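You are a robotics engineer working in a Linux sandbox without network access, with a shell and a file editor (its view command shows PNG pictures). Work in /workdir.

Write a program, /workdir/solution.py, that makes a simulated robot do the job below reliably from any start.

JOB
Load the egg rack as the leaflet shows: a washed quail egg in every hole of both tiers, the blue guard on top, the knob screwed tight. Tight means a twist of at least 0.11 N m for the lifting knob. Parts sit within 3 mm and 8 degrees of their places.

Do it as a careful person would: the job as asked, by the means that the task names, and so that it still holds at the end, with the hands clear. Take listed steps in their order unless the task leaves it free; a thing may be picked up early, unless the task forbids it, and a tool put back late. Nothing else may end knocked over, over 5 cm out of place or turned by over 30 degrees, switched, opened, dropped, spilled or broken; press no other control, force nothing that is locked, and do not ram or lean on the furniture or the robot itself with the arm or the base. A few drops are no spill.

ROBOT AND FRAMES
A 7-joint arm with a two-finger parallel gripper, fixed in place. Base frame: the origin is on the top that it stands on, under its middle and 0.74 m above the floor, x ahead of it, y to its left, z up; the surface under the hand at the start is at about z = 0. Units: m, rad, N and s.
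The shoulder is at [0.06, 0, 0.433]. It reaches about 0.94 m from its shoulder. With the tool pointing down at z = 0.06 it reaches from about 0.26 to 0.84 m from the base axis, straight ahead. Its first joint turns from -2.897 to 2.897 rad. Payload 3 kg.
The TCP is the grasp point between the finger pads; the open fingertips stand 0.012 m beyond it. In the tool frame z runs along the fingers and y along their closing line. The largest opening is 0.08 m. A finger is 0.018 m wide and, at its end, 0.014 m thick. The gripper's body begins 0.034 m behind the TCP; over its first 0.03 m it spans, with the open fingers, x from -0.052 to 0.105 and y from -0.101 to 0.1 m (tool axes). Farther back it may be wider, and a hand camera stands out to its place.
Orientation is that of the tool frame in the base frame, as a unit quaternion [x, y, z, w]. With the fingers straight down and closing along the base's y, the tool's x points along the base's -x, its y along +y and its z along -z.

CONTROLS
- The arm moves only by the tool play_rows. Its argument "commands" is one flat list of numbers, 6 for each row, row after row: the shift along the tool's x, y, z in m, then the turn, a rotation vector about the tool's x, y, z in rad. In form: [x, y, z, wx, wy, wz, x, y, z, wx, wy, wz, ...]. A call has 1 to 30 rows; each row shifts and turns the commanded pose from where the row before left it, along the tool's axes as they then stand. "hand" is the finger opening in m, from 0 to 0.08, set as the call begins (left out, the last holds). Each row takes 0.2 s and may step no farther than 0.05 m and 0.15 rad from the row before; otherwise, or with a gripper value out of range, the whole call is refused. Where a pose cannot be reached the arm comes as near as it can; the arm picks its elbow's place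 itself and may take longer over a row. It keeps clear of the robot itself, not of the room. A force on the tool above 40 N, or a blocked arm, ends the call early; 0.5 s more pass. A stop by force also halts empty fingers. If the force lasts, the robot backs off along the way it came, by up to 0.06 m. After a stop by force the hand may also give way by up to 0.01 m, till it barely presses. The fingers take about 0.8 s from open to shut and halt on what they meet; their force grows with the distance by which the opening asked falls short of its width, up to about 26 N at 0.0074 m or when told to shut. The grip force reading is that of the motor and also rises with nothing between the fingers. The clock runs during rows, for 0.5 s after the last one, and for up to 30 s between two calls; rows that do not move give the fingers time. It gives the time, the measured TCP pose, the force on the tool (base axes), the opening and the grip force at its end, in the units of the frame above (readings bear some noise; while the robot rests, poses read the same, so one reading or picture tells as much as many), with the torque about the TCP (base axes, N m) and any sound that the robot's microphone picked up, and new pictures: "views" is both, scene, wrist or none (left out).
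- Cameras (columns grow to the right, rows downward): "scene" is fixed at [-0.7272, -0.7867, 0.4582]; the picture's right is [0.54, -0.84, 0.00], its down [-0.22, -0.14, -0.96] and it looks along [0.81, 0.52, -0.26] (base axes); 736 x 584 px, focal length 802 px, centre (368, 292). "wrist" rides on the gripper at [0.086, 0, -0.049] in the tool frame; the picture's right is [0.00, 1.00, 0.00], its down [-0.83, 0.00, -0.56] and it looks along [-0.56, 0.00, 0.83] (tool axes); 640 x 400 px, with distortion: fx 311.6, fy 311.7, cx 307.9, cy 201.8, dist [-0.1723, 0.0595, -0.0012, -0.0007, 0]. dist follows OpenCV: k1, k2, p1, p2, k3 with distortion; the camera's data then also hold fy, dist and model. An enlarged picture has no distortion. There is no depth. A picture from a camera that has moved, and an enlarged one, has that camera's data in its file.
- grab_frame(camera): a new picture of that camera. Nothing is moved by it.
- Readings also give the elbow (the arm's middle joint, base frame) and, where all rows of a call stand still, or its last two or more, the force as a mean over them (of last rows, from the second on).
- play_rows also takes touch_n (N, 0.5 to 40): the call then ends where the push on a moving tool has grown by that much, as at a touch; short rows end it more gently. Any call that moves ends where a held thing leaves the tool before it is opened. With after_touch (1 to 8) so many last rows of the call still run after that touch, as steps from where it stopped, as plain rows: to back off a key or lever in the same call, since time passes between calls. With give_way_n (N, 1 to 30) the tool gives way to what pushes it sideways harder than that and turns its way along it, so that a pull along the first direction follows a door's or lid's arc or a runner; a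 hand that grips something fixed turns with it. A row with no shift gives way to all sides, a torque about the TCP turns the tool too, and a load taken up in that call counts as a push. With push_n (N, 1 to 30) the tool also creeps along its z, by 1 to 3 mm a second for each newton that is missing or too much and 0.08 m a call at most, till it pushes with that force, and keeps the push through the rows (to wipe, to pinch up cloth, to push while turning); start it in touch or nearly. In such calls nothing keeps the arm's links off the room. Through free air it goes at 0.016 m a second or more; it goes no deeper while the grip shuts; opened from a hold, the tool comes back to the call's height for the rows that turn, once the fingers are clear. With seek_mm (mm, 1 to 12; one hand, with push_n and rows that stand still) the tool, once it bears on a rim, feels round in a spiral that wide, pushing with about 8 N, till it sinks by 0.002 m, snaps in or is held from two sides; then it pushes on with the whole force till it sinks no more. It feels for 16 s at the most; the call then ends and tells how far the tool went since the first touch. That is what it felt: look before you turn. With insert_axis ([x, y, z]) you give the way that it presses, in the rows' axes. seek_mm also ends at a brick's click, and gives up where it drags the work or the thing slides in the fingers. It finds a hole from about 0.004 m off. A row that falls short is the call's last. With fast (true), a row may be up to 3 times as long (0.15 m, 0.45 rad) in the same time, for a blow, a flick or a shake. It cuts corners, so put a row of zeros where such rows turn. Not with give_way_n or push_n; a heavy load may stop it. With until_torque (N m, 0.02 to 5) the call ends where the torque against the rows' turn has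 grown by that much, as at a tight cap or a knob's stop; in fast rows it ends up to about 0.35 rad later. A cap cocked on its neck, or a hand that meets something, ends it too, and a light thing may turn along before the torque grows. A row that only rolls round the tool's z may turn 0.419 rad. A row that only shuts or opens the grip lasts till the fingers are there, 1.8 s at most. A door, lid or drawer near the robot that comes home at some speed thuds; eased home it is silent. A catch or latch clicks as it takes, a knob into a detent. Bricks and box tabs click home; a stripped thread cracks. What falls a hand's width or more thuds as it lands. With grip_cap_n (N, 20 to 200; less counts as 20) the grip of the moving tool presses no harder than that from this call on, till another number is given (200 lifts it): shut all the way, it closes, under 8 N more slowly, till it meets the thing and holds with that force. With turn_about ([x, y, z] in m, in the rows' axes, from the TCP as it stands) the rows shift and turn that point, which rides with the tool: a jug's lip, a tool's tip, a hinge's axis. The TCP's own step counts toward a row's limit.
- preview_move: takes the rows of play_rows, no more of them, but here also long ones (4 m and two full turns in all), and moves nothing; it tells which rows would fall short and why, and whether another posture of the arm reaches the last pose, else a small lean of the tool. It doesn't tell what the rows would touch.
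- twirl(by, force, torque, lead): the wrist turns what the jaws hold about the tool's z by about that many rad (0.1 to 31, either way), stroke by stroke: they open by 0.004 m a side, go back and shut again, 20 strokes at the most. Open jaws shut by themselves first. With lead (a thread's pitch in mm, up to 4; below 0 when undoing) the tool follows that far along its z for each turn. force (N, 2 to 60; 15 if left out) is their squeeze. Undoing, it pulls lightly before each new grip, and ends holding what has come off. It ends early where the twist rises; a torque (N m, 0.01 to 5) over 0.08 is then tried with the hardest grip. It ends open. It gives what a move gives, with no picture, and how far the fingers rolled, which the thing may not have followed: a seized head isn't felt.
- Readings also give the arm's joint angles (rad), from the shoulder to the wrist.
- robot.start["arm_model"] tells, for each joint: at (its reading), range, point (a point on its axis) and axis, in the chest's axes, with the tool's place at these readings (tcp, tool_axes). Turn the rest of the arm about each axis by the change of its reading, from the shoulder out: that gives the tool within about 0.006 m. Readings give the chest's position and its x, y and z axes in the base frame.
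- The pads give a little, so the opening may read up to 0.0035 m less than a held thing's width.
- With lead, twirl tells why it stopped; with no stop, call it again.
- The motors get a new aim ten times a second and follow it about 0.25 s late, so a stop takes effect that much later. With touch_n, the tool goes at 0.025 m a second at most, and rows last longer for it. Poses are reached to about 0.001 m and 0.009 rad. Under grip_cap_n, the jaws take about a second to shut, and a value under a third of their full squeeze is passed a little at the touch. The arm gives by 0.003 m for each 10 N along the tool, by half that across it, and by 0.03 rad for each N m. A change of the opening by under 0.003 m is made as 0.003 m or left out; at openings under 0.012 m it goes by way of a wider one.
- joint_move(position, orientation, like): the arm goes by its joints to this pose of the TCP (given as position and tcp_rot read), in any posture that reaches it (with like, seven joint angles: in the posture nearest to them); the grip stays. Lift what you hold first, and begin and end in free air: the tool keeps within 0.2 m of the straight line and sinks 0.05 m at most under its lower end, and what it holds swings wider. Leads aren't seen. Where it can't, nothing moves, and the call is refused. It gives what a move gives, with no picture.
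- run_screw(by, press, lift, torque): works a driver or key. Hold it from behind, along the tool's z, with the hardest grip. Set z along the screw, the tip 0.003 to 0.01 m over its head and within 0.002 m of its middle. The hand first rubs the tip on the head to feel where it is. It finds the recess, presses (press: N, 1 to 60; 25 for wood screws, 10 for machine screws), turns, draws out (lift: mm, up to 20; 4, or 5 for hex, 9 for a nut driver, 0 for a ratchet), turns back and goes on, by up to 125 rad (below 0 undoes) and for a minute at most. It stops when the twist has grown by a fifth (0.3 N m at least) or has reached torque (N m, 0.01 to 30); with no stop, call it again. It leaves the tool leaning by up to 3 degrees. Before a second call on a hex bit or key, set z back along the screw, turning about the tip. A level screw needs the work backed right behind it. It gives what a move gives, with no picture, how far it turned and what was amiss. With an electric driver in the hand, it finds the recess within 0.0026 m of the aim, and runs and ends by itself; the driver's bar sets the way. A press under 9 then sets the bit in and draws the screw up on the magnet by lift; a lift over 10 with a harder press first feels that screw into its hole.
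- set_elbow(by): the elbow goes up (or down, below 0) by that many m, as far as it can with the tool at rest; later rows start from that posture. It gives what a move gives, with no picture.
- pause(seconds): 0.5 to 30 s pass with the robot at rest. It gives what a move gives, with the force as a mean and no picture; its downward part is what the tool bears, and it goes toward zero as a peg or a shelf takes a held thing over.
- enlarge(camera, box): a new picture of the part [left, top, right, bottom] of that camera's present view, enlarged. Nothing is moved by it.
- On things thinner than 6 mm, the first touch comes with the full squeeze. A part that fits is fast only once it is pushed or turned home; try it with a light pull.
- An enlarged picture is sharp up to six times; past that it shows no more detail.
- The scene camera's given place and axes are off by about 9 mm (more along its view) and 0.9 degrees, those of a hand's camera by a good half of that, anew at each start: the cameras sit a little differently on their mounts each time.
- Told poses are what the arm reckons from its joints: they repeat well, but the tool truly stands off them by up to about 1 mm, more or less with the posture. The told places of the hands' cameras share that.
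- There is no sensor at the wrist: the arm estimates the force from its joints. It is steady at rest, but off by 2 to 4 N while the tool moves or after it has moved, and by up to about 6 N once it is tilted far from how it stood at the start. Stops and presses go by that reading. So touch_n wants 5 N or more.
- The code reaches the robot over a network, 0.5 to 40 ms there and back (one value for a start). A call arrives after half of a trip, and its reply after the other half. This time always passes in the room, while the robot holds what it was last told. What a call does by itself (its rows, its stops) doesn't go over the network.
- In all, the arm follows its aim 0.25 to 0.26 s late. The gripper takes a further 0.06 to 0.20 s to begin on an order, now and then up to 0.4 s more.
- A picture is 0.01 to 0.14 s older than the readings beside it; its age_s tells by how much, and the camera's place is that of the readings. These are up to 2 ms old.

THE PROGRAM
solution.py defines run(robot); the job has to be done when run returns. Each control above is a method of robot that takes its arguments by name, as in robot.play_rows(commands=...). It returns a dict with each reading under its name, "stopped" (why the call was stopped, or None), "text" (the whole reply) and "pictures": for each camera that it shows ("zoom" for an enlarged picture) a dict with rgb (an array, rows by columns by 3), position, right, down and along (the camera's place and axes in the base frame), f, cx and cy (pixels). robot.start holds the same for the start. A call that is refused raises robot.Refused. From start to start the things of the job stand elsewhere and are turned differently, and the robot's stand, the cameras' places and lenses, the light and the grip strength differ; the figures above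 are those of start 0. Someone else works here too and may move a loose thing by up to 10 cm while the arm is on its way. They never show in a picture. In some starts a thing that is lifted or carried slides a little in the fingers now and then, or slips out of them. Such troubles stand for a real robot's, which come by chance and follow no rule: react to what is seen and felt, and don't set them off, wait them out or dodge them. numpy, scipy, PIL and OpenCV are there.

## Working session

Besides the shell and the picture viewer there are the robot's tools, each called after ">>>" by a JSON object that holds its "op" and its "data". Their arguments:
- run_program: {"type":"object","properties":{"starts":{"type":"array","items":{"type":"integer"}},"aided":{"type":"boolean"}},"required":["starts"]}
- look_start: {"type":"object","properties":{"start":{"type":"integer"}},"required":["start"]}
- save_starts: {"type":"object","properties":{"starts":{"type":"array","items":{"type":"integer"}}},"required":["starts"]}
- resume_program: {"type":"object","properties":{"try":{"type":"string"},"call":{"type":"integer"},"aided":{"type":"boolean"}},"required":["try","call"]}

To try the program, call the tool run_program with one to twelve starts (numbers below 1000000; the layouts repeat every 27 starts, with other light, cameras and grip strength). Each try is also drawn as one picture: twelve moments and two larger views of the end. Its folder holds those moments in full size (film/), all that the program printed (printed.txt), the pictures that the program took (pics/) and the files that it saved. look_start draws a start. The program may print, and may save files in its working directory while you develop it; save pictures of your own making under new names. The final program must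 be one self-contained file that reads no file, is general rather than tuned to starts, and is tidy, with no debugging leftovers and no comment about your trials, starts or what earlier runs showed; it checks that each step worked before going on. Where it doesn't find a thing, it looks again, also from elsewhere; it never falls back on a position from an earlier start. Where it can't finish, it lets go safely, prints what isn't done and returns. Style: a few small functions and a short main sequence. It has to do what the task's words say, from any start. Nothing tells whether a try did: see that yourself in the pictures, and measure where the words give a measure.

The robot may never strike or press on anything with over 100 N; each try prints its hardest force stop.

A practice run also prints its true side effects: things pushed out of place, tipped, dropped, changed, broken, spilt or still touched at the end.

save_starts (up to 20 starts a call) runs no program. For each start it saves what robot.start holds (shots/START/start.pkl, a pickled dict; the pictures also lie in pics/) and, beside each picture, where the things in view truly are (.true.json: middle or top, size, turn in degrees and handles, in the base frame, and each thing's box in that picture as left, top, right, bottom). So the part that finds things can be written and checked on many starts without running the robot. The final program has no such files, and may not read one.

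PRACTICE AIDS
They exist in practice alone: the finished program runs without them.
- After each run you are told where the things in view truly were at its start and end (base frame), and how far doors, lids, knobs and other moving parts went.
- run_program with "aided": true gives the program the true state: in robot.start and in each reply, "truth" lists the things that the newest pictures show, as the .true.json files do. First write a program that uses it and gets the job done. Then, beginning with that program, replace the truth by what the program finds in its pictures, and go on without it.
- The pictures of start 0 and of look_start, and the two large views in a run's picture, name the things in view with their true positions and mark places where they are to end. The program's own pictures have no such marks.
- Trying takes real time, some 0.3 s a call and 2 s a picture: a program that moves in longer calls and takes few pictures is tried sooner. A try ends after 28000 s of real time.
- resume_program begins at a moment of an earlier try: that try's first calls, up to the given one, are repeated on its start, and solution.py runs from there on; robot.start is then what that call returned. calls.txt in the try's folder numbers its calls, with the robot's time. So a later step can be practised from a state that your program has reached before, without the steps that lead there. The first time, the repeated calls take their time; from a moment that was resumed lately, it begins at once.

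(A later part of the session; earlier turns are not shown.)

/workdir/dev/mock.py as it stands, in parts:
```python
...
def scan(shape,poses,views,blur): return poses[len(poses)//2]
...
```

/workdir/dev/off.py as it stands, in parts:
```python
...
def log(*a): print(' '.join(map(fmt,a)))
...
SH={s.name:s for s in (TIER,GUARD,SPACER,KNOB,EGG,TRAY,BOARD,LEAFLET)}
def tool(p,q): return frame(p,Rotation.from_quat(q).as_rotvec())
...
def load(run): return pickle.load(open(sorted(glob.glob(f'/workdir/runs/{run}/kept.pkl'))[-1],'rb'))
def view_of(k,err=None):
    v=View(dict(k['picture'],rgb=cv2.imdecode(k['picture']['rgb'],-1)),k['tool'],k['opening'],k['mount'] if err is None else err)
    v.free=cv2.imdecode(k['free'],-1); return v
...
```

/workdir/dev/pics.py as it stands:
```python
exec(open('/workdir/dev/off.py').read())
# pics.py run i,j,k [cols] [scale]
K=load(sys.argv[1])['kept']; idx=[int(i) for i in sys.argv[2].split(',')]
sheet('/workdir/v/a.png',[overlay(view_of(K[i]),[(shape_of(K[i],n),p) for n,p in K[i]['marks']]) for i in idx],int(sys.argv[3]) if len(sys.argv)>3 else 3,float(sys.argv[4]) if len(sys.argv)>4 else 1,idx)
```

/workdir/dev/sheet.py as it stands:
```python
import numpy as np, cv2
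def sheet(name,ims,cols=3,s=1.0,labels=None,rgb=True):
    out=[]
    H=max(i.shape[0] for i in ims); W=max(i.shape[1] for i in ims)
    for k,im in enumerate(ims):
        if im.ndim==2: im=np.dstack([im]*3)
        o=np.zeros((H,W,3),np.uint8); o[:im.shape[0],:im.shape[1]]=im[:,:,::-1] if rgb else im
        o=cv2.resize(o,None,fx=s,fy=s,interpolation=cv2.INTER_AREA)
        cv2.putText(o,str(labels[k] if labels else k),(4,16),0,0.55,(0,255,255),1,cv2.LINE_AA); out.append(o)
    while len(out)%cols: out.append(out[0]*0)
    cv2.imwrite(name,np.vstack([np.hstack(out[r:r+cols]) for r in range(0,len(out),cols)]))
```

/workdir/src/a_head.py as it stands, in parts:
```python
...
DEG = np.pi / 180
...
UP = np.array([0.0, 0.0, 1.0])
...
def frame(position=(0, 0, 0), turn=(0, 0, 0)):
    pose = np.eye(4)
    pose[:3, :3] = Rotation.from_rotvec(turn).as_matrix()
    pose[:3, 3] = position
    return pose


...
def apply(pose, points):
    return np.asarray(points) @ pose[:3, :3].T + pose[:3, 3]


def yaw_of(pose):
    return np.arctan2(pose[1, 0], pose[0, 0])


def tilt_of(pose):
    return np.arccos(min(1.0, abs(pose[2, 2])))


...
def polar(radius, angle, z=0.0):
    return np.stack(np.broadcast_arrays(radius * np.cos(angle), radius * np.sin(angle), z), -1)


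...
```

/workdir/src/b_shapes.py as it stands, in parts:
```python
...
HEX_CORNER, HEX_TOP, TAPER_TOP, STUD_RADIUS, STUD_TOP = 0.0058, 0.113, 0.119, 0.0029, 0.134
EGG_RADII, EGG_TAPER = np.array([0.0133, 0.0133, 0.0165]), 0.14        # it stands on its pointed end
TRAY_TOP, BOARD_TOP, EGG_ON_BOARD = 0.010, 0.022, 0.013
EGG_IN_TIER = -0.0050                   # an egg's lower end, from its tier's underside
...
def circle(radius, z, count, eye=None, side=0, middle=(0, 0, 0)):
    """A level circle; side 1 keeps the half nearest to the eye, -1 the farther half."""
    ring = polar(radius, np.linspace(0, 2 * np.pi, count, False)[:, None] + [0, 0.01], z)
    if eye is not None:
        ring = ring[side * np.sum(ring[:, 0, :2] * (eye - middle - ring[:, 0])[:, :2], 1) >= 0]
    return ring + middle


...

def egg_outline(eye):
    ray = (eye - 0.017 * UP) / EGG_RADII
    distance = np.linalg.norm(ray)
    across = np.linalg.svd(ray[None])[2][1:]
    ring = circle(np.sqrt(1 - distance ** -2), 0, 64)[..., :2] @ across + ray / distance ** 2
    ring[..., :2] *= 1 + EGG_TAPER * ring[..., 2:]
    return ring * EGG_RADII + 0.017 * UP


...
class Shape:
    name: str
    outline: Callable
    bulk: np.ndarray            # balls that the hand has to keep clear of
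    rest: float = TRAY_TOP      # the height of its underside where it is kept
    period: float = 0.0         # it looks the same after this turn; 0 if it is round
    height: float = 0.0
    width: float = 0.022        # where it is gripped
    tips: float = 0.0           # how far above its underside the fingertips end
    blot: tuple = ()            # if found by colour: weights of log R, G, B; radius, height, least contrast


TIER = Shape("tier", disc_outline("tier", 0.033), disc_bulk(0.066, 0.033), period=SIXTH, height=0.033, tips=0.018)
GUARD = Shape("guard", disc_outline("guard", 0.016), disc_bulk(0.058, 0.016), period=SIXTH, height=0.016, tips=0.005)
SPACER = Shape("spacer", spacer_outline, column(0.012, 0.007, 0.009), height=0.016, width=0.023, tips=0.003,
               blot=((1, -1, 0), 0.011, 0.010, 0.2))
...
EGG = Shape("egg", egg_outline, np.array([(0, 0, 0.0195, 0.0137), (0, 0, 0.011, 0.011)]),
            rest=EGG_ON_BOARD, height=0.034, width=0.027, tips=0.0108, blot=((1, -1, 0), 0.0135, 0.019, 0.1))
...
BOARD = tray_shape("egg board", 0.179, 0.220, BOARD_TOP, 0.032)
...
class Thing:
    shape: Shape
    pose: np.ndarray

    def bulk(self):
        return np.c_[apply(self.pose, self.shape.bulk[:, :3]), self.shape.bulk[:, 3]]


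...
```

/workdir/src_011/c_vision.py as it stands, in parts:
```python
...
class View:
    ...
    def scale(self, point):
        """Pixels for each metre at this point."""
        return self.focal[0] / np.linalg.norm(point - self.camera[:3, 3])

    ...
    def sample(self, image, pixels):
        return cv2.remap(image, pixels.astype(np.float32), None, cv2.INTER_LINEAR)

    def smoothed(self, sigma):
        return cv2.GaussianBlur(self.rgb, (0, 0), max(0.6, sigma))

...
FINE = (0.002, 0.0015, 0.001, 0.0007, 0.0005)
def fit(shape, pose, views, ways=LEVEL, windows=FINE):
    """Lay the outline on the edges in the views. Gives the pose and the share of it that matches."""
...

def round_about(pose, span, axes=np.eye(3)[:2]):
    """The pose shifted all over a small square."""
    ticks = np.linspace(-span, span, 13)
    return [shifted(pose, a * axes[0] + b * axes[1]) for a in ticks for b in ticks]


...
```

View /workdir/v/b.png

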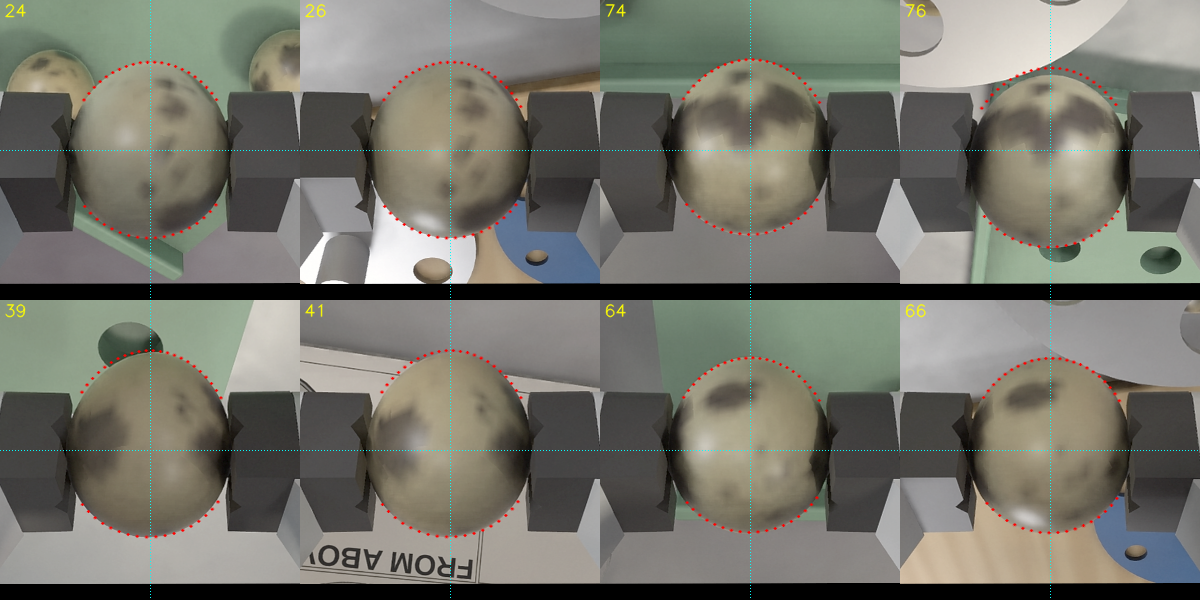

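View /workdir/v/a.png

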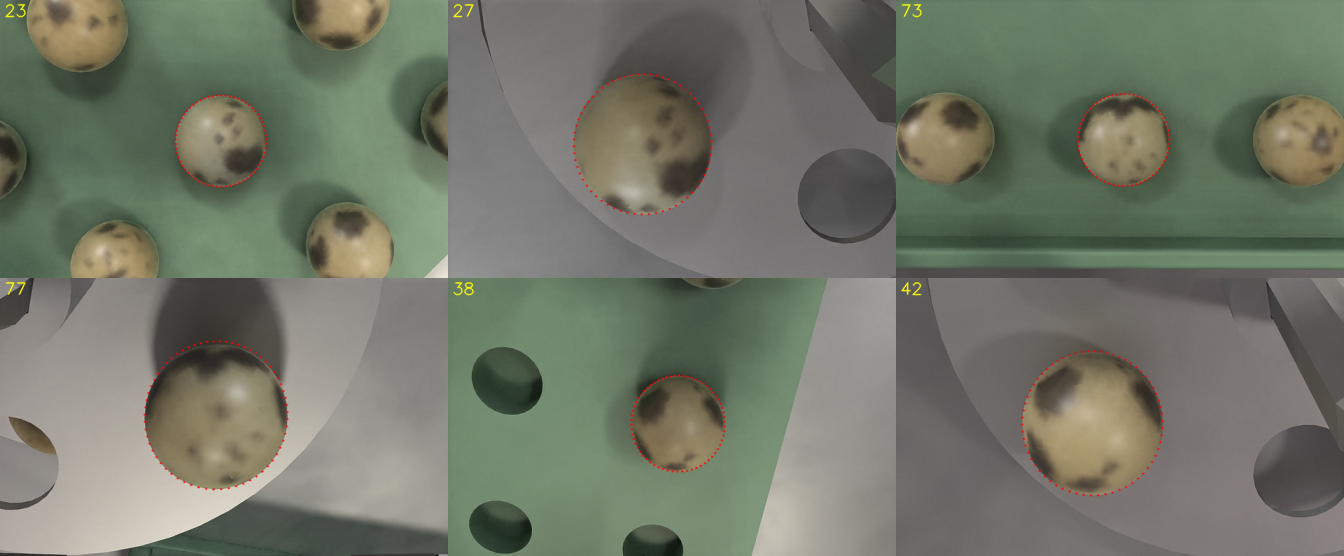

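```bash
cd /workdir && cat > dev/eggs.py <<'E'
exec(open('/workdir/dev/off.py').read())
import os,re
for d in sorted(glob.glob('/workdir/runs/'+sys.argv[1])):
    K=pickle.load(open(d+'/kept.pkl','rb'))['kept']; L=open(d+'/log.txt').read().split('\n')
    print(os.path.basename(d))
    for j,l in enumerate(L):
        if ' placed egg' not in l: continue
        i=int(l.split('pic ')[1].split(',')[0])
        low=[m for m in L[:j] if 'lowered' in m][-1]; gr=[m for m in L[:j] if 'at grasp' in m][-1]; g=[m for m in L[:j] if 'grasp egg' in m][-1]
        hs=[m for m in L[:j] if 'held egg' in m][-2:]
        def near(k,p):
            E=[t for t in k['truth'] if 'quail' in t['name']]
            return min(E,key=lambda t:np.linalg.norm(np.array(t['centre'])-p))
        o=[]
        for m in hs:
            k=K[int(m.split('pic ')[1])]; o.append(near(k,k['tool'][:3,3])['tilt'])
        T=k['tool']; x=T[:3,0]*[1,1,0]; x/=np.linalg.norm(x); y=T[:3,1]
        v=lambda s:np.array([float(a) for a in s.split('[')[1].split(']')[0].split()])
        t=near(K[i],K[i]['marks'][0][1][:3,3]+[0,0,.017])
        f=lambda a:'%5.2f %5.2f'%(a@x,a@y)
        print('  pic%3d lean%3.0f inhand %s final %2d | lowered %s %5.2f %s| placed %s | grasp %s'%(i,float(g.split('lean ')[1].split()[0]),o,t['tilt'],f(v(low)),v(low)[2],'T' if 'True' in low else ' ',f(v(l)),' '.join('%5.2f'%a for a in v(gr))))
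E
python3 dev/eggs.py '014*'
```

```text
014_start0
  pic 32 lean 20 inhand [0, 0] final  1 | lowered  0.18 -0.08 -0.24  | placed  0.04  0.14 | grasp  0.07  0.13  0.25
  pic 37 lean 20 inhand [0, 0] final  5 | lowered  0.30  0.21 -0.07  | placed  0.51 -0.38 | grasp  0.76  0.46 -0.05
  pic 42 lean 20 inhand [0, 1] final  1 | lowered -0.29 -0.38 -0.12  | placed -0.48 -0.61 | grasp  0.35  0.42  0.55
  pic 47 lean 10 inhand [1, 2] final  2 | lowered  0.63  0.39 -0.18  | placed  0.26  0.51 | grasp  0.30 -0.33  0.62
  pic 52 lean 10 inhand [0, 0] final  1 | lowered  0.43 -0.38 -0.30  | placed  0.36 -0.49 | grasp  0.49 -0.31 -0.78
  pic 57 lean 10 inhand [1, 0] final  1 | lowered  0.05 -0.04 -0.50  | placed  0.41 -0.46 | grasp -0.15 -0.10 -0.08
014_start1
  pic 27 lean 20 inhand [0, 0] final  1 | lowered  0.44  0.19 -0.88  | placed  0.46 -0.10 | grasp -0.38 -0.28  0.25
  pic 32 lean 20 inhand [1, 1] final  2 | lowered  0.56  0.46 -0.28  | placed  0.36  0.40 | grasp  0.65  1.25  0.35
  pic 37 lean 20 inhand [0, 0] final  1 | lowered  0.34 -0.49 -0.30  | placed  0.12 -0.41 | grasp  0.44  0.62  0.45
  pic 42 lean 20 inhand [3, 3] final  3 | lowered -0.39  0.08 -0.19  | placed -0.44  0.39 | grasp  0.42  0.59  0.85
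  pic 47 lean 10 inhand [0, 0] final  0 | lowered -0.13 -0.14 -0.65  | placed -0.12 -0.03 | grasp -0.07  0.64 -0.18
  pic 52 lean 10 inhand [1, 1] final  1 | lowered  0.37  0.02 -0.00  | placed -0.11 -0.29 | grasp -0.75 -0.69 -0.68
  pic 67 lean 20 inhand [4, 4] final  5 | lowered  0.32 -0.40 -0.78  | placed  0.66 -0.81 | grasp -0.09 -0.47 -0.05
  pic 72 lean 20 inhand [1, 1] final  1 | lowered  0.16  0.06 -1.06  | placed  0.22 -0.17 | grasp  0.24  0.17  0.25
  pic 77 lean 20 inhand [0, 0] final  3 | lowered  0.15  0.69 -0.08  | placed  0.37 -0.19 | grasp -0.68  0.04 -0.95
  pic 82 lean 20 inhand [1, 1] final  0 | lowered  0.23 -0.33 -0.80  | placed  0.35 -0.02 | grasp  0.46  0.04 -0.05
  pic 87 lean 10 inhand [0, 0] final  1 | lowered  0.10 -0.05 -0.13  | placed -0.02 -0.29 | grasp -0.12  0.39 -0.08
  pic 92 lean  0 inhand [1, 0] final  5 | lowered  0.20 -0.18  0.54  | placed  0.87  0.60 | grasp -0.06  0.59 -0.50
014_start6
  pic 27 lean 20 inhand [1, 0] final  8 | lowered  0.00  0.42  0.08  | placed -0.13  1.70 | grasp -0.52 -0.30  0.15
  pic 32 lean 10 inhand [0, 0] final  1 | lowered  0.15  0.31 -0.80  | placed  0.34  0.44 | grasp -0.30  0.24 -0.38
  pic 37 lean 20 inhand [0, 0] final  1 | lowered -0.28  0.16  0.41  | placed -0.06 -0.37 | grasp -0.37 -0.10 -0.15
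  pic 42 lean 10 inhand [4, 4] final  5 | lowered  0.15 -0.12  0.07  | placed  0.12  0.55 | grasp -0.09  1.00  0.22
  pic 47 lean 20 inhand [1, 0] final  1 | lowered  0.53  0.53  0.15  | placed  0.41  0.11 | grasp  0.65  0.30 -0.15
  pic 52 lean 10 inhand [1, 1] final  1 | lowered  0.48 -0.19 -0.13  | placed -0.28 -0.12 | grasp -0.32 -1.30  0.02
  pic 67 lean 20 inhand [1, 0] final  1 | lowered  0.07  0.06 -1.16  | placed  0.86 -0.07 | grasp -0.59  0.20 -0.15
  pic 72 lean 30 inhand [0, 0] final  1 | lowered  0.55 -0.06 -0.26  | placed  0.33  0.09 | grasp -0.78  0.48 -0.29
  pic 77 lean 20 inhand [0, 4] final 15 | lowered  0.40 -1.17  2.20 T| placed  0.82 -1.51 | grasp -0.69 -0.24  0.55
  pic 82 lean  0 inhand [1, 0] final  1 | lowered -0.13 -0.19 -0.12  | placed  0.50 -0.20 | grasp -0.45 -0.14  0.00
  pic 87 lean 10 inhand [0, 1] final  0 | lowered  0.83  0.55 -0.48  | placed  0.99  0.20 | grasp -0.26  0.35  0.52
  pic 92 lean  0 inhand [0, 0] final  1 | lowered -0.09  0.12 -0.40  | placed -0.20  0.05 | grasp -0.01 -0.34  0.70
014_start7
  pic 27 lean 20 inhand [0, 0] final  0 | lowered  0.40  0.29  0.10  | placed  0.19  0.35 | grasp  0.25  0.86 -0.65
  pic 32 lean 20 inhand [0, 0] final  1 | lowered  0.54  0.05 -0.92  | placed  0.73 -0.15 | grasp -0.05 -0.09  0.45
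  pic 37 lean 20 inhand [1, 0] final  1 | lowered -0.02 -0.61 -0.40  | placed -0.31 -0.69 | grasp  0.03  0.68 -0.65
  pic 43 lean 10 inhand [0, 0] final  1 | lowered -0.02  0.18 -0.06  | placed  0.01  0.68 | grasp  0.41  0.12 -0.28
  pic 48 lean 10 inhand [0, 0] final  3 | lowered  0.05  0.01 -0.08  | placed -0.02 -0.14 | grasp  0.59  0.23  0.72
  pic 53 lean 10 inhand [0, 0] final  0 | lowered  0.47  0.08 -0.04  | placed -0.15  0.03 | grasp  0.46  0.27  0.22
  pic 68 lean 20 inhand [0, 0] final  2 | lowered  0.05  0.46  0.12  | placed  0.62 -0.41 | grasp  0.54  0.26  0.25
  pic 73 lean 20 inhand [1, 0] final  0 | lowered -0.05  0.62 -0.69  | placed  0.24  0.28 | grasp -0.71  0.45 -0.15
  pic 78 lean 20 inhand [0, 0] final  2 | lowered -0.02  0.35  0.75  | placed  0.63 -0.07 | grasp -0.41 -0.04 -0.55
  pic 83 lean 10 inhand [1, 1] final  3 | lowered -0.35  0.42  0.19  | placed -0.24  0.76 | grasp -0.93 -0.34 -0.78
  pic 88 lean 10 inhand [1, 0] final  1 | lowered  0.65 -0.27 -0.27  | placed  0.62 -0.16 | grasp  0.45  0.54  0.02
  pic 93 lean  0 inhand [0, 0] final  2 | lowered  0.71 -0.49  0.67  | placed  0.02  0.01 | grasp  0.44 -0.37  0.10
```

```bash
cd /workdir && cat > dev/skin.py <<'E'
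exec(open('/workdir/dev/off.py').read())
import os
EGG_MIDDLE = 0.017 * UP
def egg_shell(count=1500):
    z = np.linspace(-1, 1, count)
    ball = polar(np.sqrt(1 - z * z), np.arange(count) * 2.39996, z)
    return ball * EGG_RADII * (1 + EGG_TAPER * ball[:, 2:] * [1, 1, 0]), ball
SHELL, NORMALS = egg_shell()
def speckles(view, pose, turns):
    middle = apply(pose, EGG_MIDDLE); scale = view.scale(middle)
    image = np.log((view.smoothed(0.0004 * scale)[..., 0] + 8) / (view.smoothed(0.0025 * scale)[..., 0] + 8))
    turns = turns @ pose[:3, :3]
    pixels = view.pixels(SHELL @ turns.transpose(0, 2, 1) + middle)
    facing = NORMALS @ turns.transpose(0, 2, 1) @ (view.camera[:3, 3] - middle) * scale / view.focal[0]
    weight = np.clip((facing - 0.45) * 4, 0, 1) * view.sample(view.free, pixels)
    return np.clip(view.sample(image, pixels), -0.4, 0.1), weight
def track(skin, view, pose):
    marks, known = skin
    best = np.zeros(3)
    for step in np.array([5, 1.5, 0.5]) * DEG:
        n = 5 if step > 4 * DEG else 3
        ticks = np.arange(-n, n + 1) * step
        turns = best + np.stack(np.meshgrid(ticks, ticks, ticks[n-2:n+3]), -1).reshape(-1, 3)
        seen, weight = speckles(view, pose, Rotation.from_rotvec(turns).as_matrix())
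        weight = weight * known
        a, b = (x - np.sum(x * weight, 1, keepdims=True) / (weight.sum(1, keepdims=True) + 1e-9) for x in (seen, marks))
        scores = np.sum(a * b * weight, 1) / np.sqrt(np.sum(a * a * weight, 1) * np.sum(b * b * weight, 1) + 1e-9)
        best = turns[scores.argmax()]
    middle = apply(pose, EGG_MIDDLE)
    return frame(middle, best) @ frame(-middle) @ pose, scores.max(), best
if __name__=='__main__':
  for d in sorted(glob.glob('/workdir/runs/'+sys.argv[1])):
    K=pickle.load(open(d+'/kept.pkl','rb'))['kept']; L=open(d+'/log.txt').read().split('\n')
    print(os.path.basename(d))
    for j,l in enumerate(L):
        if ' placed egg' not in l: continue
        i=int(l.split('pic ')[1].split(',')[0])
        s=int([m for m in L[:j] if 'sight egg' in m][-1].split('pic ')[1]); hs=[int(m.split('pic ')[1]) for m in L[:j] if 'held egg' in m][-2:]
        def near(k,p):
            E=[t for t in k['truth'] if 'quail' in t['name']]
            return min(E,key=lambda t:np.linalg.norm(np.array(t['centre'])-p))
        skin=speckles(view_of(K[s]),K[s]['marks'][0][1],np.eye(3)[None]); o=''
        t0=time.time()
        for h in hs+[i]:
            v=view_of(K[h]); pose=K[h]['marks'][0][1]
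            if h!=i:
                pose=v.tool@K[hs[0]]['held'][1]
                ways=np.c_[v.tool[:3,[0,2]].T*0.005,np.zeros((2,3))]
                p,m=fit(EGG,scan(EGG,round_about(pose,0.004,v.tool[:3,[0,2]].T),[v],0.0003),[v],ways,FINE[2:])
                o+=' d%s m%.2f'%(((p-pose)[:3,3]@v.tool[:3,:3]*1000)[[0,2]].round(1),m); pose=p
            p,sc,b=track(skin,v,pose)
            o+=' %d:%4.1f(%.2f,y%4.1f) |'%(near(K[h],pose[:3,3]+[0,0,.017])['tilt'],tilt_of(p)/DEG,sc,b[2]/DEG)
        print(' ',i,o)
E
python3 dev/skin.py '014*'
```

```text
014_start0
  32  d[-0.9  0.7] m0.98 0: 1.6(0.84,y 1.5) | d[-0.8  0.6] m0.95 0: 3.3(0.70,y 4.0) | 1: 1.5(0.91,y-0.5) |
  37  d[-0.7  0.8] m0.93 0: 0.4(0.91,y 0.0) | d[-0.6  0.7] m0.88 0: 0.5(0.92,y 0.0) | 5: 3.5(0.87,y 0.5) |
  42  d[-0.6  0.5] m0.93 0: 0.5(0.82,y-0.5) | d[-0.4  0.4] m0.85 1: 0.4(0.57,y-0.5) | 1: 0.0(0.67,y-1.5) |
  47  d[-1.1  0.6] m0.95 1: 0.6(0.80,y 0.0) | d[-1.   0.3] m0.76 2: 2.5(0.87,y 1.0) | 2: 1.5(0.89,y 1.0) |
  52  d[-0.5  0.5] m0.93 0: 1.8(0.75,y 0.0) | d[-0.4  0.4] m0.93 0: 1.0(0.72,y 0.5) | 1: 0.7(0.89,y 0.0) |
  57  d[-0.1  0.5] m0.79 1: 1.1(0.77,y 2.5) | d[-0.3  0.7] m0.79 0: 1.0(0.69,y 2.5) | 1: 1.0(0.93,y 0.0) |
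014_start1
  27  d[-0.3  0.5] m0.65 0: 3.6(0.81,y 4.0) | d[-0.4  0.6] m0.60 0: 1.8(0.83,y 1.5) | 1: 0.7(0.96,y 0.0) |
  32  d[-0.1  0.1] m0.67 1: 3.3(0.62,y-1.0) | d[-0.5  0.4] m0.52 1: 2.7(0.81,y-1.0) | 2: 1.1(0.82,y-0.5) |
  37  d[-0.7  0.5] m0.66 0: 2.8(0.87,y-2.0) | d[-0.3  0.4] m0.74 0: 1.3(0.76,y 2.5) | 1: 0.5(0.83,y-0.5) |
  42  d[0.  0.2] m0.59 3: 6.1(0.61,y 0.5) | d[-1.   1.2] m0.57 3: 3.3(0.70,y 1.0) | 3: 2.9(0.97,y-0.5) |
  47  d[-0.5  0.7] m0.68 0: 1.1(0.82,y 1.0) | d[-0.5  0.7] m0.80 0: 0.7(0.80,y 2.0) | 0: 0.0(0.89,y-0.5) |
  52  d[-0.4  0.5] m0.71 1: 1.8(0.73,y-1.0) | d[-1.2  1.1] m0.61 1: 1.4(0.85,y 1.0) | 1: 0.5(0.93,y 0.5) |
  67  d[-0.5  0.6] m0.71 4: 4.9(0.89,y 0.0) | d[0.  0.4] m0.68 4: 4.1(0.80,y-0.5) | 5: 2.5(0.93,y-2.0) |
  72  d[-0.3  0.3] m0.80 1: 1.3(0.76,y 2.0) | d[-0.4  0.4] m0.63 1: 0.7(0.83,y 2.5) | 1: 0.7(0.85,y-1.0) |
  77  d[0.5 1.1] m0.72 0: 2.7(0.79,y-1.0) | d[0.3 1.2] m0.82 0: 3.3(0.65,y 0.0) | 3: 0.7(0.78,y 0.5) |
  82  d[-0.7  0.4] m0.86 1: 2.0(0.54,y-2.5) | d[-0.3  0.2] m0.62 1: 3.6(0.74,y-0.5) | 0: 1.1(0.87,y 0.0) |
  87  d[-0.2  0.4] m0.49 0: 1.2(0.74,y 1.5) | d[-0.7  0.5] m0.73 0: 1.8(0.67,y-0.5) | 1: 0.5(0.89,y 1.0) |
  92  d[-0.8  0.7] m0.51 1: 1.7(0.77,y 1.0) | d[-0.1  0.4] m0.65 0: 1.0(0.74,y 2.0) | 5: 3.0(0.75,y 0.5) |
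014_start6
  27  d[-0.5  0.2] m0.83 1: 0.6(0.87,y 1.5) | d[-0.4  0.2] m0.82 0: 2.9(0.78,y-2.0) | 8: 6.5(0.88,y-1.0) |
  32  d[-0.3  0.5] m0.80 0: 3.1(0.82,y-1.5) | d[-0.2  0.5] m0.75 0: 1.5(0.80,y 0.0) | 1: 1.0(0.92,y 0.0) |
  37  d[-0.5  0.4] m0.85 0: 2.3(0.67,y 0.0) | d[-0.3  0.3] m0.90 0: 1.5(0.69,y-1.0) | 1: 1.6(0.79,y-0.5) |
  42  d[-0.9  0.1] m0.68 4: 5.4(0.56,y-3.0) | d[-0.8  0.1] m0.68 4: 5.3(0.68,y-2.5) | 5: 4.6(0.93,y-0.5) |
  47  d[-0.7  0.5] m0.93 1: 0.1(0.85,y 0.0) | d[-0.9  0.7] m0.88 0: 0.8(0.76,y 0.5) | 1: 0.7(0.89,y 0.0) |
  52  d[-0.2  0.2] m0.80 1: 1.1(0.84,y-1.0) | d[-0.1  0.3] m0.80 1: 1.8(0.84,y-2.5) | 1: 0.7(0.94,y-0.5) |
  67  d[-0.1  1.1] m0.88 1: 2.2(0.79,y 2.0) | d[0. 1.] m0.90 0: 1.5(0.76,y 0.5) | 1: 0.7(0.89,y 0.0) |
  72  d[-0.6  0.4] m0.82 0: 0.8(0.72,y 0.5) | d[-0.2  0.2] m0.72 0: 0.4(0.68,y 1.0) | 1: 0.5(0.79,y-1.0) |
  77  d[-0.4  0.6] m0.73 0: 4.7(0.72,y-2.5) | d[-2.7 -0.8] m0.90 4: 6.6(0.72,y-1.5) | 15:10.2(0.74,y 1.5) |
  82  d[-0.3  0.4] m0.71 1: 9.5(0.36,y10.5) | d[0.  0.3] m0.66 0: 9.4(0.50,y 9.0) | 1: 1.1(0.96,y-2.0) |
  87  d[-0.3  0.4] m0.76 0: 1.6(0.57,y 5.0) | d[-0.5  0.5] m0.73 1: 2.1(0.58,y-1.0) | 0: 0.5(0.91,y-1.0) |
  92  d[-0.3  0.4] m0.73 0: 0.5(0.77,y 0.5) | d[-0.2  0.4] m0.83 0: 0.3(0.79,y 1.0) | 1: 0.7(0.88,y-0.5) |
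014_start7
  27  d[-0.8  0.7] m0.86 0: 0.7(0.87,y 1.0) | d[-0.8  0.8] m0.95 0: 1.2(0.63,y 2.5) | 0: 1.0(0.88,y-1.0) |
  32  d[-0.3  0.3] m0.78 0: 2.3(0.49,y 1.0) | d[-0.   0.1] m0.68 0: 1.6(0.63,y 3.0) | 1: 0.0(0.91,y 0.0) |
  37  d[-0.8  0.5] m0.81 1: 3.2(0.51,y 2.5) | d[-1.   0.6] m0.88 0: 0.6(0.35,y-2.0) | 1: 2.0(0.39,y-1.0) |
  43  d[-1.1  0.6] m0.77 0: 3.0(0.84,y-0.5) | d[-0.6  0.4] m0.83 0: 3.9(0.67,y-2.0) | 1: 0.7(0.96,y-0.5) |
  48  d[-0.8  0.7] m0.95 0: 1.0(0.80,y 0.5) | d[-0.4  0.4] m0.85 0: 1.1(0.69,y 2.5) | 3: 2.2(0.91,y-0.5) |
  53  d[-0.8  0.5] m0.80 0: 1.1(0.79,y 0.5) | d[-1.   0.7] m0.83 0: 1.1(0.86,y 1.0) | 0: 0.5(0.90,y 0.0) |
  68  d[-0.9  0.3] m0.74 0: 2.5(0.69,y-0.5) | d[-0.8  0.3] m0.79 0:21.8(0.59,y-6.5) | 2: 2.1(0.83,y 0.5) |
  73  d[-0.5  0.6] m0.90 1: 1.8(0.76,y 1.5) | d[-0.7  0.8] m0.80 0: 0.6(0.69,y 3.5) | 0: 1.4(0.83,y-4.0) |
  78  d[-0.8  0.9] m0.83 0: 1.1(0.88,y 0.0) | d[-0.5  0.6] m0.80 0: 1.4(0.75,y 1.5) | 2: 1.5(0.80,y 0.5) |
  83  d[-0.9  1. ] m0.74 1: 2.6(0.81,y 2.0) | d[-0.8  0.8] m0.71 1: 3.5(0.66,y 2.0) | 3: 2.1(0.93,y-1.5) |
  88  d[-1.1  0.9] m0.95 1: 0.5(0.90,y 0.0) | d[-1.   0.7] m0.82 0: 0.7(0.83,y-0.5) | 1: 1.0(0.88,y 0.0) |
  93  d[-0.2  0.7] m0.71 0: 1.0(0.63,y 0.5) | d[0.  0.6] m0.63 0: 1.6(0.69,y 0.0) | 2: 1.1(0.91,y-1.5) |
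```

```bash
cd /workdir && ls runs; cat > dev/heldr.py <<'E'
exec(open('/workdir/dev/off.py').read())
import os
for d in sorted(glob.glob('/workdir/runs/'+sys.argv[1])):
    if not os.path.exists(d+'/kept.pkl'): continue
    K=pickle.load(open(d+'/kept.pkl','rb'))['kept']; first={}
    for i,k in enumerate(K):
        if not(k['held'] and k['held'][0] in('spacer','knob') and k['marks'] and k['marks'][0][0]==k['held'][0]): continue
        sh=SH[k['held'][0]]; g=first.setdefault(sh.name,k['held'][1]); v=view_of(k); pose=v.tool@g
        plane=v.tool[:3,[0,2]].T; o=''
        for ways in (np.c_[plane*0.003,np.zeros((2,3))], np.vstack([np.c_[plane*0.003,np.zeros((2,3))],np.r_[0,0,0,v.tool[:3,1]*0.1]])):
            s=Shape(sh.name,sh.outline,sh.bulk,period=1)
            p,m=fit(s,scan(sh,round_about(pose,0.004,plane),[v],0.0003),[v],ways,FINE[2:])
            o+=' d%s m%.2f t%.1f|'%(((p-pose)[:3,3]@v.tool[:3,:3]*1000)[[0,2]].round(1),m,tilt_of(p)/DEG)
        T=[t for t in (k['truth'] or []) if sh.name in t['name']]
        print(os.path.basename(d),i,sh.name,'lean %.0f'%(tilt_of(v.tool)/DEG),o,T and (((T[0]['centre']-apply(pose,sh.height/2*UP))@v.tool[:3,:3]*1000)[[0,2]].round(1),T[0]['tilt']))
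E
python3 dev/heldr.py '01[1-4]*'
```

```text
003_start0
004_start14
005_start14
006_start20
006_start3
007_start18
008_start18
008_start20
008_start3
009_start20
009_start3
010_start20
011_start0
011_start1
011_start2
011_start5
011_start6
011_start7
012_start0
012_start2
013_start0
013_start1
013_start2
013_start6
013_start7
013_start8
014_start0
014_start1
014_start6
014_start7
011_start2 50 spacer lean 45  d[0.6 0.3] m1.00 t0.8| d[0.6 0.3] m1.00 t0.6| (array([0.1, 0.7]), 1)
011_start2 52 spacer lean 45  d[0.6 0.3] m0.98 t0.2| d[0.6 0.3] m0.98 t0.1| (array([0.3, 0.6]), 0)
011_start2 87 knob lean 0  d[-0.4  0.3] m0.92 t0.5| d[-0.5  0.3] m0.92 t0.4| []
011_start5 49 spacer lean 45  d[-0.3 -0.3] m1.00 t0.0| d[-0.3 -0.3] m1.00 t0.1| (array([-0.2, -0.5]), 0)
011_start5 51 spacer lean 45  d[-0.3 -0.3] m1.00 t0.1| d[-0.3 -0.3] m1.00 t0.3| (array([-0.6, -0.6]), 0)
014_start0 59 spacer lean 45  d[-1.1 -0.7] m1.00 t0.1| d[-1.1 -0.7] m1.00 t0.1| (array([-0.8, -0.7]), 0)
014_start0 61 spacer lean 45  d[-1.  -0.7] m1.00 t0.1| d[-1.  -0.7] m1.00 t0.3| (array([-1.1, -1.7]), 0)
014_start0 65 spacer lean 45  d[-1.2 -0.6] m1.00 t0.2| d[-1.1 -0.8] m0.98 t0.7| (array([-1.4, -1. ]), 0)
014_start0 69 spacer lean 45  d[-1.3 -0.6] m0.95 t0.3| d[-1.2 -0.7] m0.98 t0.5| (array([-1.3, -0.6]), 0)
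014_start0 73 spacer lean 45  d[-1.3 -0.7] m0.98 t0.1| d[-1.1 -0.9] m0.98 t0.4| (array([-1.2, -1.2]), 0)
014_start0 77 spacer lean 45  d[-1.2 -0.7] m0.95 t0.1| d[-1.  -0.9] m0.98 t0.4| (array([-1.1, -1.5]), 0)
014_start1 54 spacer lean 0  d[ 0.6 -0.3] m0.51 t0.0| d[ 1.7 -1. ] m0.70 t1.7| (array([-1. , -0.7]), 0)
014_start1 56 spacer lean 0  d[ 0.7 -0.4] m0.62 t0.3| d[ 1.9 -1.1] m0.68 t1.5| (array([-0.2,  0.3]), 0)
014_start1 99 knob lean 0  d[-0.1  0.1] m0.60 t0.4| d[-0.3  0.2] m0.64 t0.4| []
014_start1 101 knob lean 0  d[-0.2  0.2] m0.66 t0.2| d[0.2 0. ] m0.60 t0.4| []
014_start6 54 spacer lean 45  d[ 0.  -0.3] m1.00 t0.3| d[ 0.1 -0.3] m1.00 t0.4| (array([-0.8, -0.5]), 0)
014_start6 56 spacer lean 45  d[ 0.1 -0.3] m1.00 t0.1| d[ 0.  -0.3] m1.00 t0.1| (array([-0.3, -0.9]), 0)
014_start6 99 knob lean 0  d[-0.4 -0.3] m0.89 t0.0| d[-0.8 -0.2] m0.91 t0.4| []
014_start6 101 knob lean 0  d[-0.5 -0.3] m0.86 t0.1| d[-0.9 -0.1] m0.89 t0.5| []
014_start7 55 spacer lean 0  d[ 1.  -0.4] m0.78 t0.0| d[ 2.3 -1.1] m0.91 t1.8| (array([0. , 0.5]), 0)
014_start7 57 spacer lean 0  d[ 1.1 -0.4] m0.78 t0.2| d[ 2.6 -1.3] m0.87 t1.8| (array([-0. ,  0.4]), 0)
014_start7 100 knob lean 0  d[-0.7  0.5] m0.81 t0.0| d[-0.5  0.4] m0.79 t0.1| []
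014_start7 102 knob lean 0  d[-0.3  0.3] m0.83 t0.2| d[-0.3  0.3] m0.79 t0.2| []
```

```bash
cd /workdir && awk '$1<=110' runs/014_start7/log.txt | grep -v -e 'search' -e stock -e scenery | cut -c1-200; python3 - <<'E'
import pickle,numpy as np
K=pickle.load(open('/workdir/runs/014_start7/kept.pkl','rb'))['kept']
last={}
for i,k in enumerate(K):
    for t in k['truth'] or []:
        if 'foot' in t['name']:
            s=(tuple(t['centre']),t['yaw'])
            if last.get(t['name'])!=s: print(i,k['call'],t['name'],s,k['tool'][:3,3].round(3)); last[t['name']]=s
E
awk '$1>=180 && $1<=205' runs/014_start7/log.txt | cut -c1-200
```

```text
 47 calib rms 0.24 5 [6.22 -5.50 -12.11] [-0.25 0.09 -0.15]
 69 post (346.0 120.4 0.0 y-20.4 t0.0) 0.63 pic 15,16,17
 69 grasp tier 0.80 0.73 (247.8 -230.3 10.0 y25.0 t0.0) yaw 300.00 lean 45.00 [-0.64 0.59 -0.13 2.26 -0.05 1.07 -0.13]
 73 sight tier (247.2 -229.7 10.0 y27.4 t0.0) match 1.00 moved 0.77 pic 18
 76   at grasp [0.00 -0.03 -0.25] [4.20 -1.40 -0.50]
 77   gripped 20.20 [3.90 -0.80 1.10]
 80 held tier shift [0.19 -0.32 0.04] turn [0.16 0.13 0.09] match 0.92 width 20.20 pic 19
 80 place 0.84 [0.28 0.14 0.40 2.70 -0.87 1.01 -0.30]
 85 sight rack (345.8 120.3 0.0 y-20.4 t0.0) match 0.78 moved 0.17 pic 20
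 88 held tier shift [-0.03 0.05 0.02] turn [-0.02 -0.08 -0.08] match 0.92 width 20.20 pic 21
 92 NOTE play_rows ["stopped in row 1: touch [345.50 121.60 56.60]
 92   lowered [0.06 -0.40 0.05] [2.90 -1.50 0.60] True
 97 placed tier [0.10 -0.35 0.00] 0.92 pic 22
 97 grasp egg 1.68 1.49 (263.8 377.9 13.0 y0.0 t0.0) yaw 40.00 lean 20.00 [0.79 0.53 0.22 2.27 -0.01 0.69 0.31]
102 sight egg (265.2 376.0 13.0 y0.0 t0.0) match 0.81 moved 2.30 pic 23
105   at grasp [0.25 0.86 -0.65] [2.40 0.20 -0.10]
106   gripped 25.60 [2.40 0.00 -0.20]
109 held egg shift [0.00 0.00 -0.36] turn [0.00 -0.00 0.00] match 0.66 width 25.60 pic 24
109 place 1.19 [0.40 0.06 -0.17 2.89 -2.36 0.18 -0.39]
109   route 45 5
0 5 egg rack foot ((0.347, 0.12, 0.067), -80.0) [ 0.118 -0.325  0.5  ]
103 535 egg rack foot ((0.346, 0.12, 0.067), -81.0) [0.346 0.121 0.194]
183 placed egg [0.54 0.53 0.00] 0.95 pic 37
183 grasp egg 0.99 0.90 (265.8 427.9 13.0 y0.0 t0.0) yaw 40.00 lean 10.00 [1.07 0.51 0.03 2.28 0.11 0.51 0.30]
187   search egg 0.24 (267.1 429.2 13.0 y0.0 t0.0)
187 sight egg (264.5 428.9 13.0 y0.0 t0.0) match 0.80 moved 1.73 pic 38
190   at grasp [0.41 0.12 -0.28] [2.40 0.40 0.40]
191   gripped 25.60 [3.30 -0.10 0.10]
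194 held egg shift [0.00 0.00 -0.08] turn [0.00 0.00 -0.00] match 0.34 width 25.60 pic 39
194 TROUBLE can't make out the egg in the hand
196 place 0.98 [0.45 0.15 -0.13 2.77 -0.04 0.40 -0.16]
201   search rack 0.84 (346.2 120.5 0.0 y-21.3 t0.0)
201 sight rack (346.5 120.5 0.0 y-22.6 t0.0) match 0.93 moved 0.30 pic 41
203 held egg shift [0.00 0.00 -0.06] turn [-0.00 0.00 -0.00] match 0.68 width 25.60 pic 42
```

```bash
cd /workdir && sed -i 's/np.array(\[0.0133, 0.0133, 0.0165\])/np.array([0.0132, 0.0132, 0.0164])/' src/b_shapes.py && cat > dev/skin2.py <<'E'
src=open('/workdir/dev/skin.py').read().split("if __name__")[0]; exec(src)
R=[]
for d in sorted(glob.glob('/workdir/runs/'+sys.argv[1])):
    K=pickle.load(open(d+'/kept.pkl','rb'))['kept']; L=open(d+'/log.txt').read().split('\n')
    for j,l in enumerate(L):
        if ' placed egg' not in l: continue
        i=int(l.split('pic ')[1].split(',')[0])
        s=int([m for m in L[:j] if 'sight egg' in m][-1].split('pic ')[1])
        def near(k,p):
            E=[t for t in k['truth'] if 'quail' in t['name']]
            return min(E,key=lambda t:np.linalg.norm(np.array(t['centre'])-p))
        vs=view_of(K[s]); skin=speckles(vs,fit(EGG,K[s]['marks'][0][1],[vs],windows=FINE[2:])[0],np.eye(3)[None]); o=''
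        v=view_of(K[i]); pose=K[i]['marks'][0][1]; tr=near(K[i],pose[:3,3]+[0,0,.017])['tilt']; r=[tr]
        for it in range(3):
            pose,m=fit(EGG,pose,[v],windows=FINE[2:])
            pose,sc,b=track(skin,v,pose); o+=' %4.1f(%.2f m%.2f)'%(tilt_of(pose)/DEG,sc,m); r.append(tilt_of(pose)/DEG)
        R.append(r)
        if tr>=3 or r[-1]>2.5 or sc<0.75: print(os.path.basename(d),i,tr,o)
R=np.array(R); print((R[:,1:]-R[:,:1]).mean(0),(R[:,1:]-R[:,:1]).std(0))
E
python3 dev/skin2.py '014*'; python3 dev/pics.py 014_start7 33,37,38,39 4 0.6
```

```text
014_start0 37 5   3.5(0.87 m0.84)  4.0(0.87 m0.92)  4.0(0.87 m0.89)
014_start0 42 1   0.7(0.67 m0.94)  0.7(0.68 m0.84)  0.7(0.68 m0.86)
014_start1 42 3   3.6(0.97 m0.81)  4.3(0.97 m0.81)  4.3(0.97 m0.83)
014_start1 67 5   2.0(0.93 m0.86)  2.5(0.93 m0.88)  2.5(0.93 m0.91)
014_start1 77 3   1.0(0.78 m0.92)  1.0(0.78 m0.91)  1.0(0.78 m0.91)
014_start1 92 5   3.6(0.75 m0.91)  4.1(0.76 m0.91)  4.1(0.76 m0.92)
014_start6 27 8   6.0(0.88 m0.66)  7.0(0.89 m0.66)  7.5(0.90 m0.77)
014_start6 42 5   4.6(0.93 m0.91)  5.1(0.93 m0.70)  5.1(0.93 m0.67)
014_start6 77 15  10.3(0.73 m0.78) 13.3(0.72 m0.89) 14.4(0.72 m0.78)
014_start7 37 1   2.5(0.39 m0.86)  3.5(0.38 m0.69)  4.0(0.38 m0.70)
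014_start7 48 3   2.5(0.91 m0.78)  3.4(0.91 m0.83)  3.4(0.91 m0.88)
014_start7 78 2   2.1(0.80 m0.97)  2.1(0.80 m0.95)  2.5(0.80 m0.95)
014_start7 83 3   2.1(0.93 m0.83)  2.2(0.93 m0.92)  2.1(0.93 m0.84)
[-0.33  0.03  0.11] [1.11 0.91 0.91]
```

View /workdir/v/a.png

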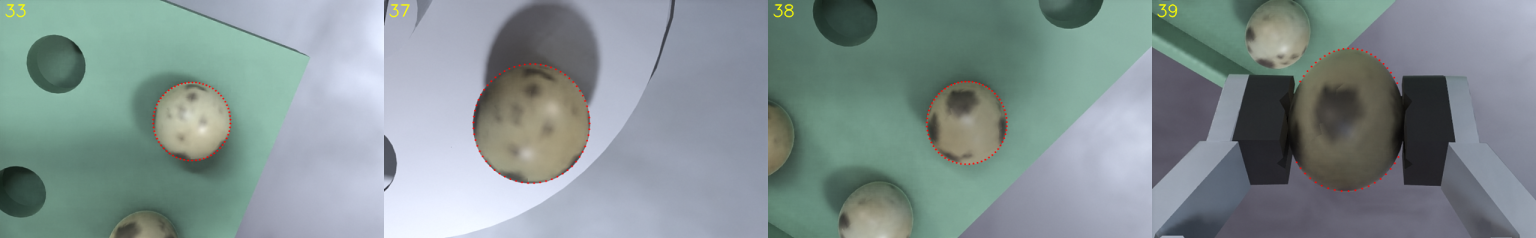

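```bash
cd /workdir && cp -r src src_014 && python3 - <<'E'
import re
def sub(f,a,b,n=1):
    s=open(f).read(); assert s.count(a)>=1,(f,a); assert n!=1 or s.count(a)==1,(f,a,s.count(a)); open(f,'w').write(s.replace(a,b))
sub('src/b_shapes.py','''def egg_outline(eye):
    ray = (eye - 0.017 * UP) / EGG_RADII
    distance = np.linalg.norm(ray)
    across = np.linalg.svd(ray[None])[2][1:]
    ring = circle(np.sqrt(1 - distance ** -2), 0, 64)[..., :2] @ across + ray / distance ** 2
    ring[..., :2] *= 1 + EGG_TAPER * ring[..., 2:]
    return ring * EGG_RADII + 0.017 * UP
''','''def on_shell(directions):
    """The points of an egg's shell that go with these points of a unit ball, from the egg's middle."""
    return directions * EGG_RADII * (1 + EGG_TAPER * directions[..., 2:] * [1, 1, 0])


def egg_outline(eye):
    ray = (eye - EGG_MIDDLE) / EGG_RADII
    distance = np.linalg.norm(ray)
    across = np.linalg.svd(ray[None])[2][1:]
    return on_shell(circle(np.sqrt(1 - distance ** -2), 0, 64)[..., :2] @ across + ray / distance ** 2) + EGG_MIDDLE
''')
sub('src/b_shapes.py','''TRAY_TOP, BOARD''','''EGG_MIDDLE, EGG_PIVOT = 0.017 * UP, 0.0125 * UP         # in a hole, it rocks about its pivot
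TRAY_TOP, BOARD''')
sub('src/b_shapes.py','''    shape: Shape
    pose: np.ndarray

''','''    shape: Shape
    pose: np.ndarray
    skin: tuple = ()            # an egg's speckles

''')
sub('src/b_shapes.py','''    blot: tuple = ()            # if found by colour: weights of log R, G, B; radius, height, least contrast
''','''    blot: tuple = ()            # if found by colour: weights of log R, G, B; radius, height, least contrast

    @property
    def opening(self):
        return self.width + (0.006 if self is EGG else 0.012)
''')
sub('src/c_vision.py','''def round_about(pose, span, axes=np.eye(3)[:2]):''','''def speckles(view, pose, turns=np.eye(3)[None]):
    """For each turn of an egg about its middle: how dark the points of its shell look, and how well each is seen."""
    heights = np.linspace(-1, 1, 1500)
    directions = polar(np.sqrt(1 - heights ** 2), np.arange(1500) * 2.4, heights)
    middle, turns = apply(pose, EGG_MIDDLE), (turns @ pose[:3, :3]).transpose(0, 2, 1)
    fine, coarse = (view.smoothed(blur * view.scale(middle))[..., 0] + 8 for blur in (0.0004, 0.0025))
    pixels = view.pixels(on_shell(directions) @ turns + middle)
    facing = directions @ turns @ unit(view.camera[:3, 3] - middle)
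    return (np.clip(view.sample(np.log(fine / coarse), pixels), -0.4, 0.1),
            np.clip((facing - 0.45) * 4, 0, 1) * view.sample(view.free, pixels))


def follow_speckles(skin, view, pose):
    """An egg's pose, turned about its middle till its speckles agree with those seen before."""
    for step, count in ((4, 5), (1.5, 3), (1, 3), (0.5, 3), (0.5, 3)):
        ticks = np.arange(-count, count + 1) * step * DEG
        turns = np.stack(np.meshgrid(ticks, ticks, ticks[count - 2:count + 3]), -1).reshape(-1, 3)
        seen, weight = speckles(view, pose, Rotation.from_rotvec(turns).as_matrix())
        weight = weight * skin[1] + 1e-9
        a, b = (x - np.sum(x * weight, 1, keepdims=True) / weight.sum(1, keepdims=True) for x in (seen, skin[0]))
        scores = np.sum(a * b * weight, 1) / np.sqrt(np.sum(a * a * weight, 1) * np.sum(b * b * weight, 1) + 1e-9)
        middle = apply(pose, EGG_MIDDLE)
        pose = fit(EGG, frame(middle, turns[scores.argmax()]) @ frame(-middle) @ pose, [view], windows=FINE[2:])[0]
    log('  speckles', scores.max(), pose) #DBG
    return pose


def round_about(pose, span, axes=np.eye(3)[:2]):''')
sub('src/a_head.py','''def yaw_of(pose):''','''def unit(vector):
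    return vector / (np.linalg.norm(vector) + 1e-12)


def yaw_of(pose):''')
E
cat dev/mock.py | head -80; grep -n -i 'knob\|twist' runs/014_start1/printed.txt runs/014_start1/calls.txt | head
```

```text
# mock.py RUN... : control flow and planning on a kinematic robot, vision stubbed by the run's logged stock
exec(open('/workdir/dev/off.py').read())
import re,os
VERB=os.environ.get('V')
def log(*a):
    s=' '.join(map(fmt,a))
    if VERB or a[0] in('TROUBLE','!','  route','room') : print('   ',s)
    if a[0]=='grasp' and len(a)>4: OUT.append('%s%.1f/%d'%(a[1][0],a[2],round(a[8])))
def keep(*a): pass
class Mock:
    class Refused(Exception): pass
    def __init__(s,run):
        s.start=load(run)['start']; s.m=Arm(Fake(s.start)); s.q=s.m.joints; s.w=0.08; s.held=None; s.calls=0; s.things=[]; seen={}
        for l in open(f'/workdir/runs/{run}/log.txt'):
            g=re.match(r' *(\d+) +(scenery|stock|search) ([a-z ]+?) (?:[\d.]+ )?\((\S+) (\S+) (\S+) y(\S+)',l)
            if not g: continue
            p=upright((float(g[4])/1e3,float(g[5])/1e3),float(g[6])/1e3,float(g[7])*DEG)
            if g[2]=='scenery' or g[3]=='rack' and 'rack' not in seen: seen[g[3]]=p
            if g[2]=='stock' and len(s.things)<17: s.things.append([g[3],p])
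        s.things+=[[k,v] for k,v in seen.items()]
    def tool(s): return s.m.forward(s.q[None])[0][0]
    def reply(s,stopped=None,text=''):
        s.calls+=1; T=s.tool(); pic=s.start['pictures']['wrist']
        if s.held: s.held[0][1]=T@s.held[1]
        return {'position':T[:3,3],'tcp_rot':Rotation.from_matrix(T[:3,:3]).as_quat(),'joint angles':s.q,'grip_width':s.w,'wrist_force':[0,0,0],'ft_torque':[0,0,0],'stopped':stopped,'text':text,'pictures':{'wrist':pic,'zoom':pic}}
    def follow(s,commands):
        T,q,ok=s.tool(),s.q,True
        for r in np.reshape(commands,(-1,6)):
            T=T@frame(r[:3],r[3:]); j,a=s.m.inverse(T[None],q[None],7,0.2); q=j[0]; ok=ok and a[0]
        return q,ok
    def play_rows(s,commands,hand=None,**k):
        if hand==0:
            near=[t for t in s.things if t[0] in('egg','tier','guard','spacer','knob') and np.linalg.norm(apply(t[1],SH[t[0]].height*.7*UP)-s.tool()[:3,3])<0.02]
            near=near or [t for t in s.things if t[0]=='rack' and np.linalg.norm(apply(t[1],0.105*UP)-s.tool()[:3,3])<0.02]
            s.w=(0.01 if near[0][0]=='rack' else SH[near[0][0]].width-0.001) if near else 0
            if near: s.held=(near[0],inv(s.tool())@near[0][1])
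        elif hand is not None: s.w=hand; s.held=None
        s.q,ok=s.follow(commands)
        if not ok: log('!','row falls short')
        return s.reply()
    def preview_move(s,commands): return s.reply(text='' if s.follow(commands)[1] else 'would fall short')
    def joint_move(s,position,orientation,like): s.q=np.array(like); return s.reply()
    def pause(s,**k): return s.reply()
    enlarge=grab_frame=pause
    def twirl(s,**k):
        s.q=s.m.inverse(upright(s.tool()[:2,3],0.142,0)[None]@frame(-s.tool()[:3,3])@s.tool(),s.q[None],8,0)[0][0]; s.w=0.042; s.reply(); s.held=None
        return s.reply(stopped='tight',text='the twist reached')
def search(shape,views,middle,span,cell,count=1,yaws=None,taken=()):
    out=[p.copy() for n,p in R.things if n==shape.name and abs(p[:2,3]-middle[:2]).max()<=span and abs(p[2,3]-shape.rest)<0.006 and all(np.linalg.norm(p[:2,3]-xy)>r for xy,r in taken)]
    return sorted(out,key=lambda p:np.linalg.norm(p[:2,3]-middle[:2]))[:count]
def fit(shape,pose,views,ways=None,windows=None): return pose,1.0
def scan(shape,poses,views,blur): return poses[len(poses)//2]
def mount_error_from(*a): return np.eye(4)
if os.path.exists('/workdir/dev/mock_extra.py'): exec(open('/workdir/dev/mock_extra.py').read())
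for r in sys.argv[1:]:
    R=Mock(r); OUT=[]; t0=time.time()
    try: real_run(R)
    except Exception: print(traceback.format_exc()[-500:])
    print(r,'calls',R.calls,'%.0fs'%(time.time()-t0),' '.join(OUT),flush=True)
```

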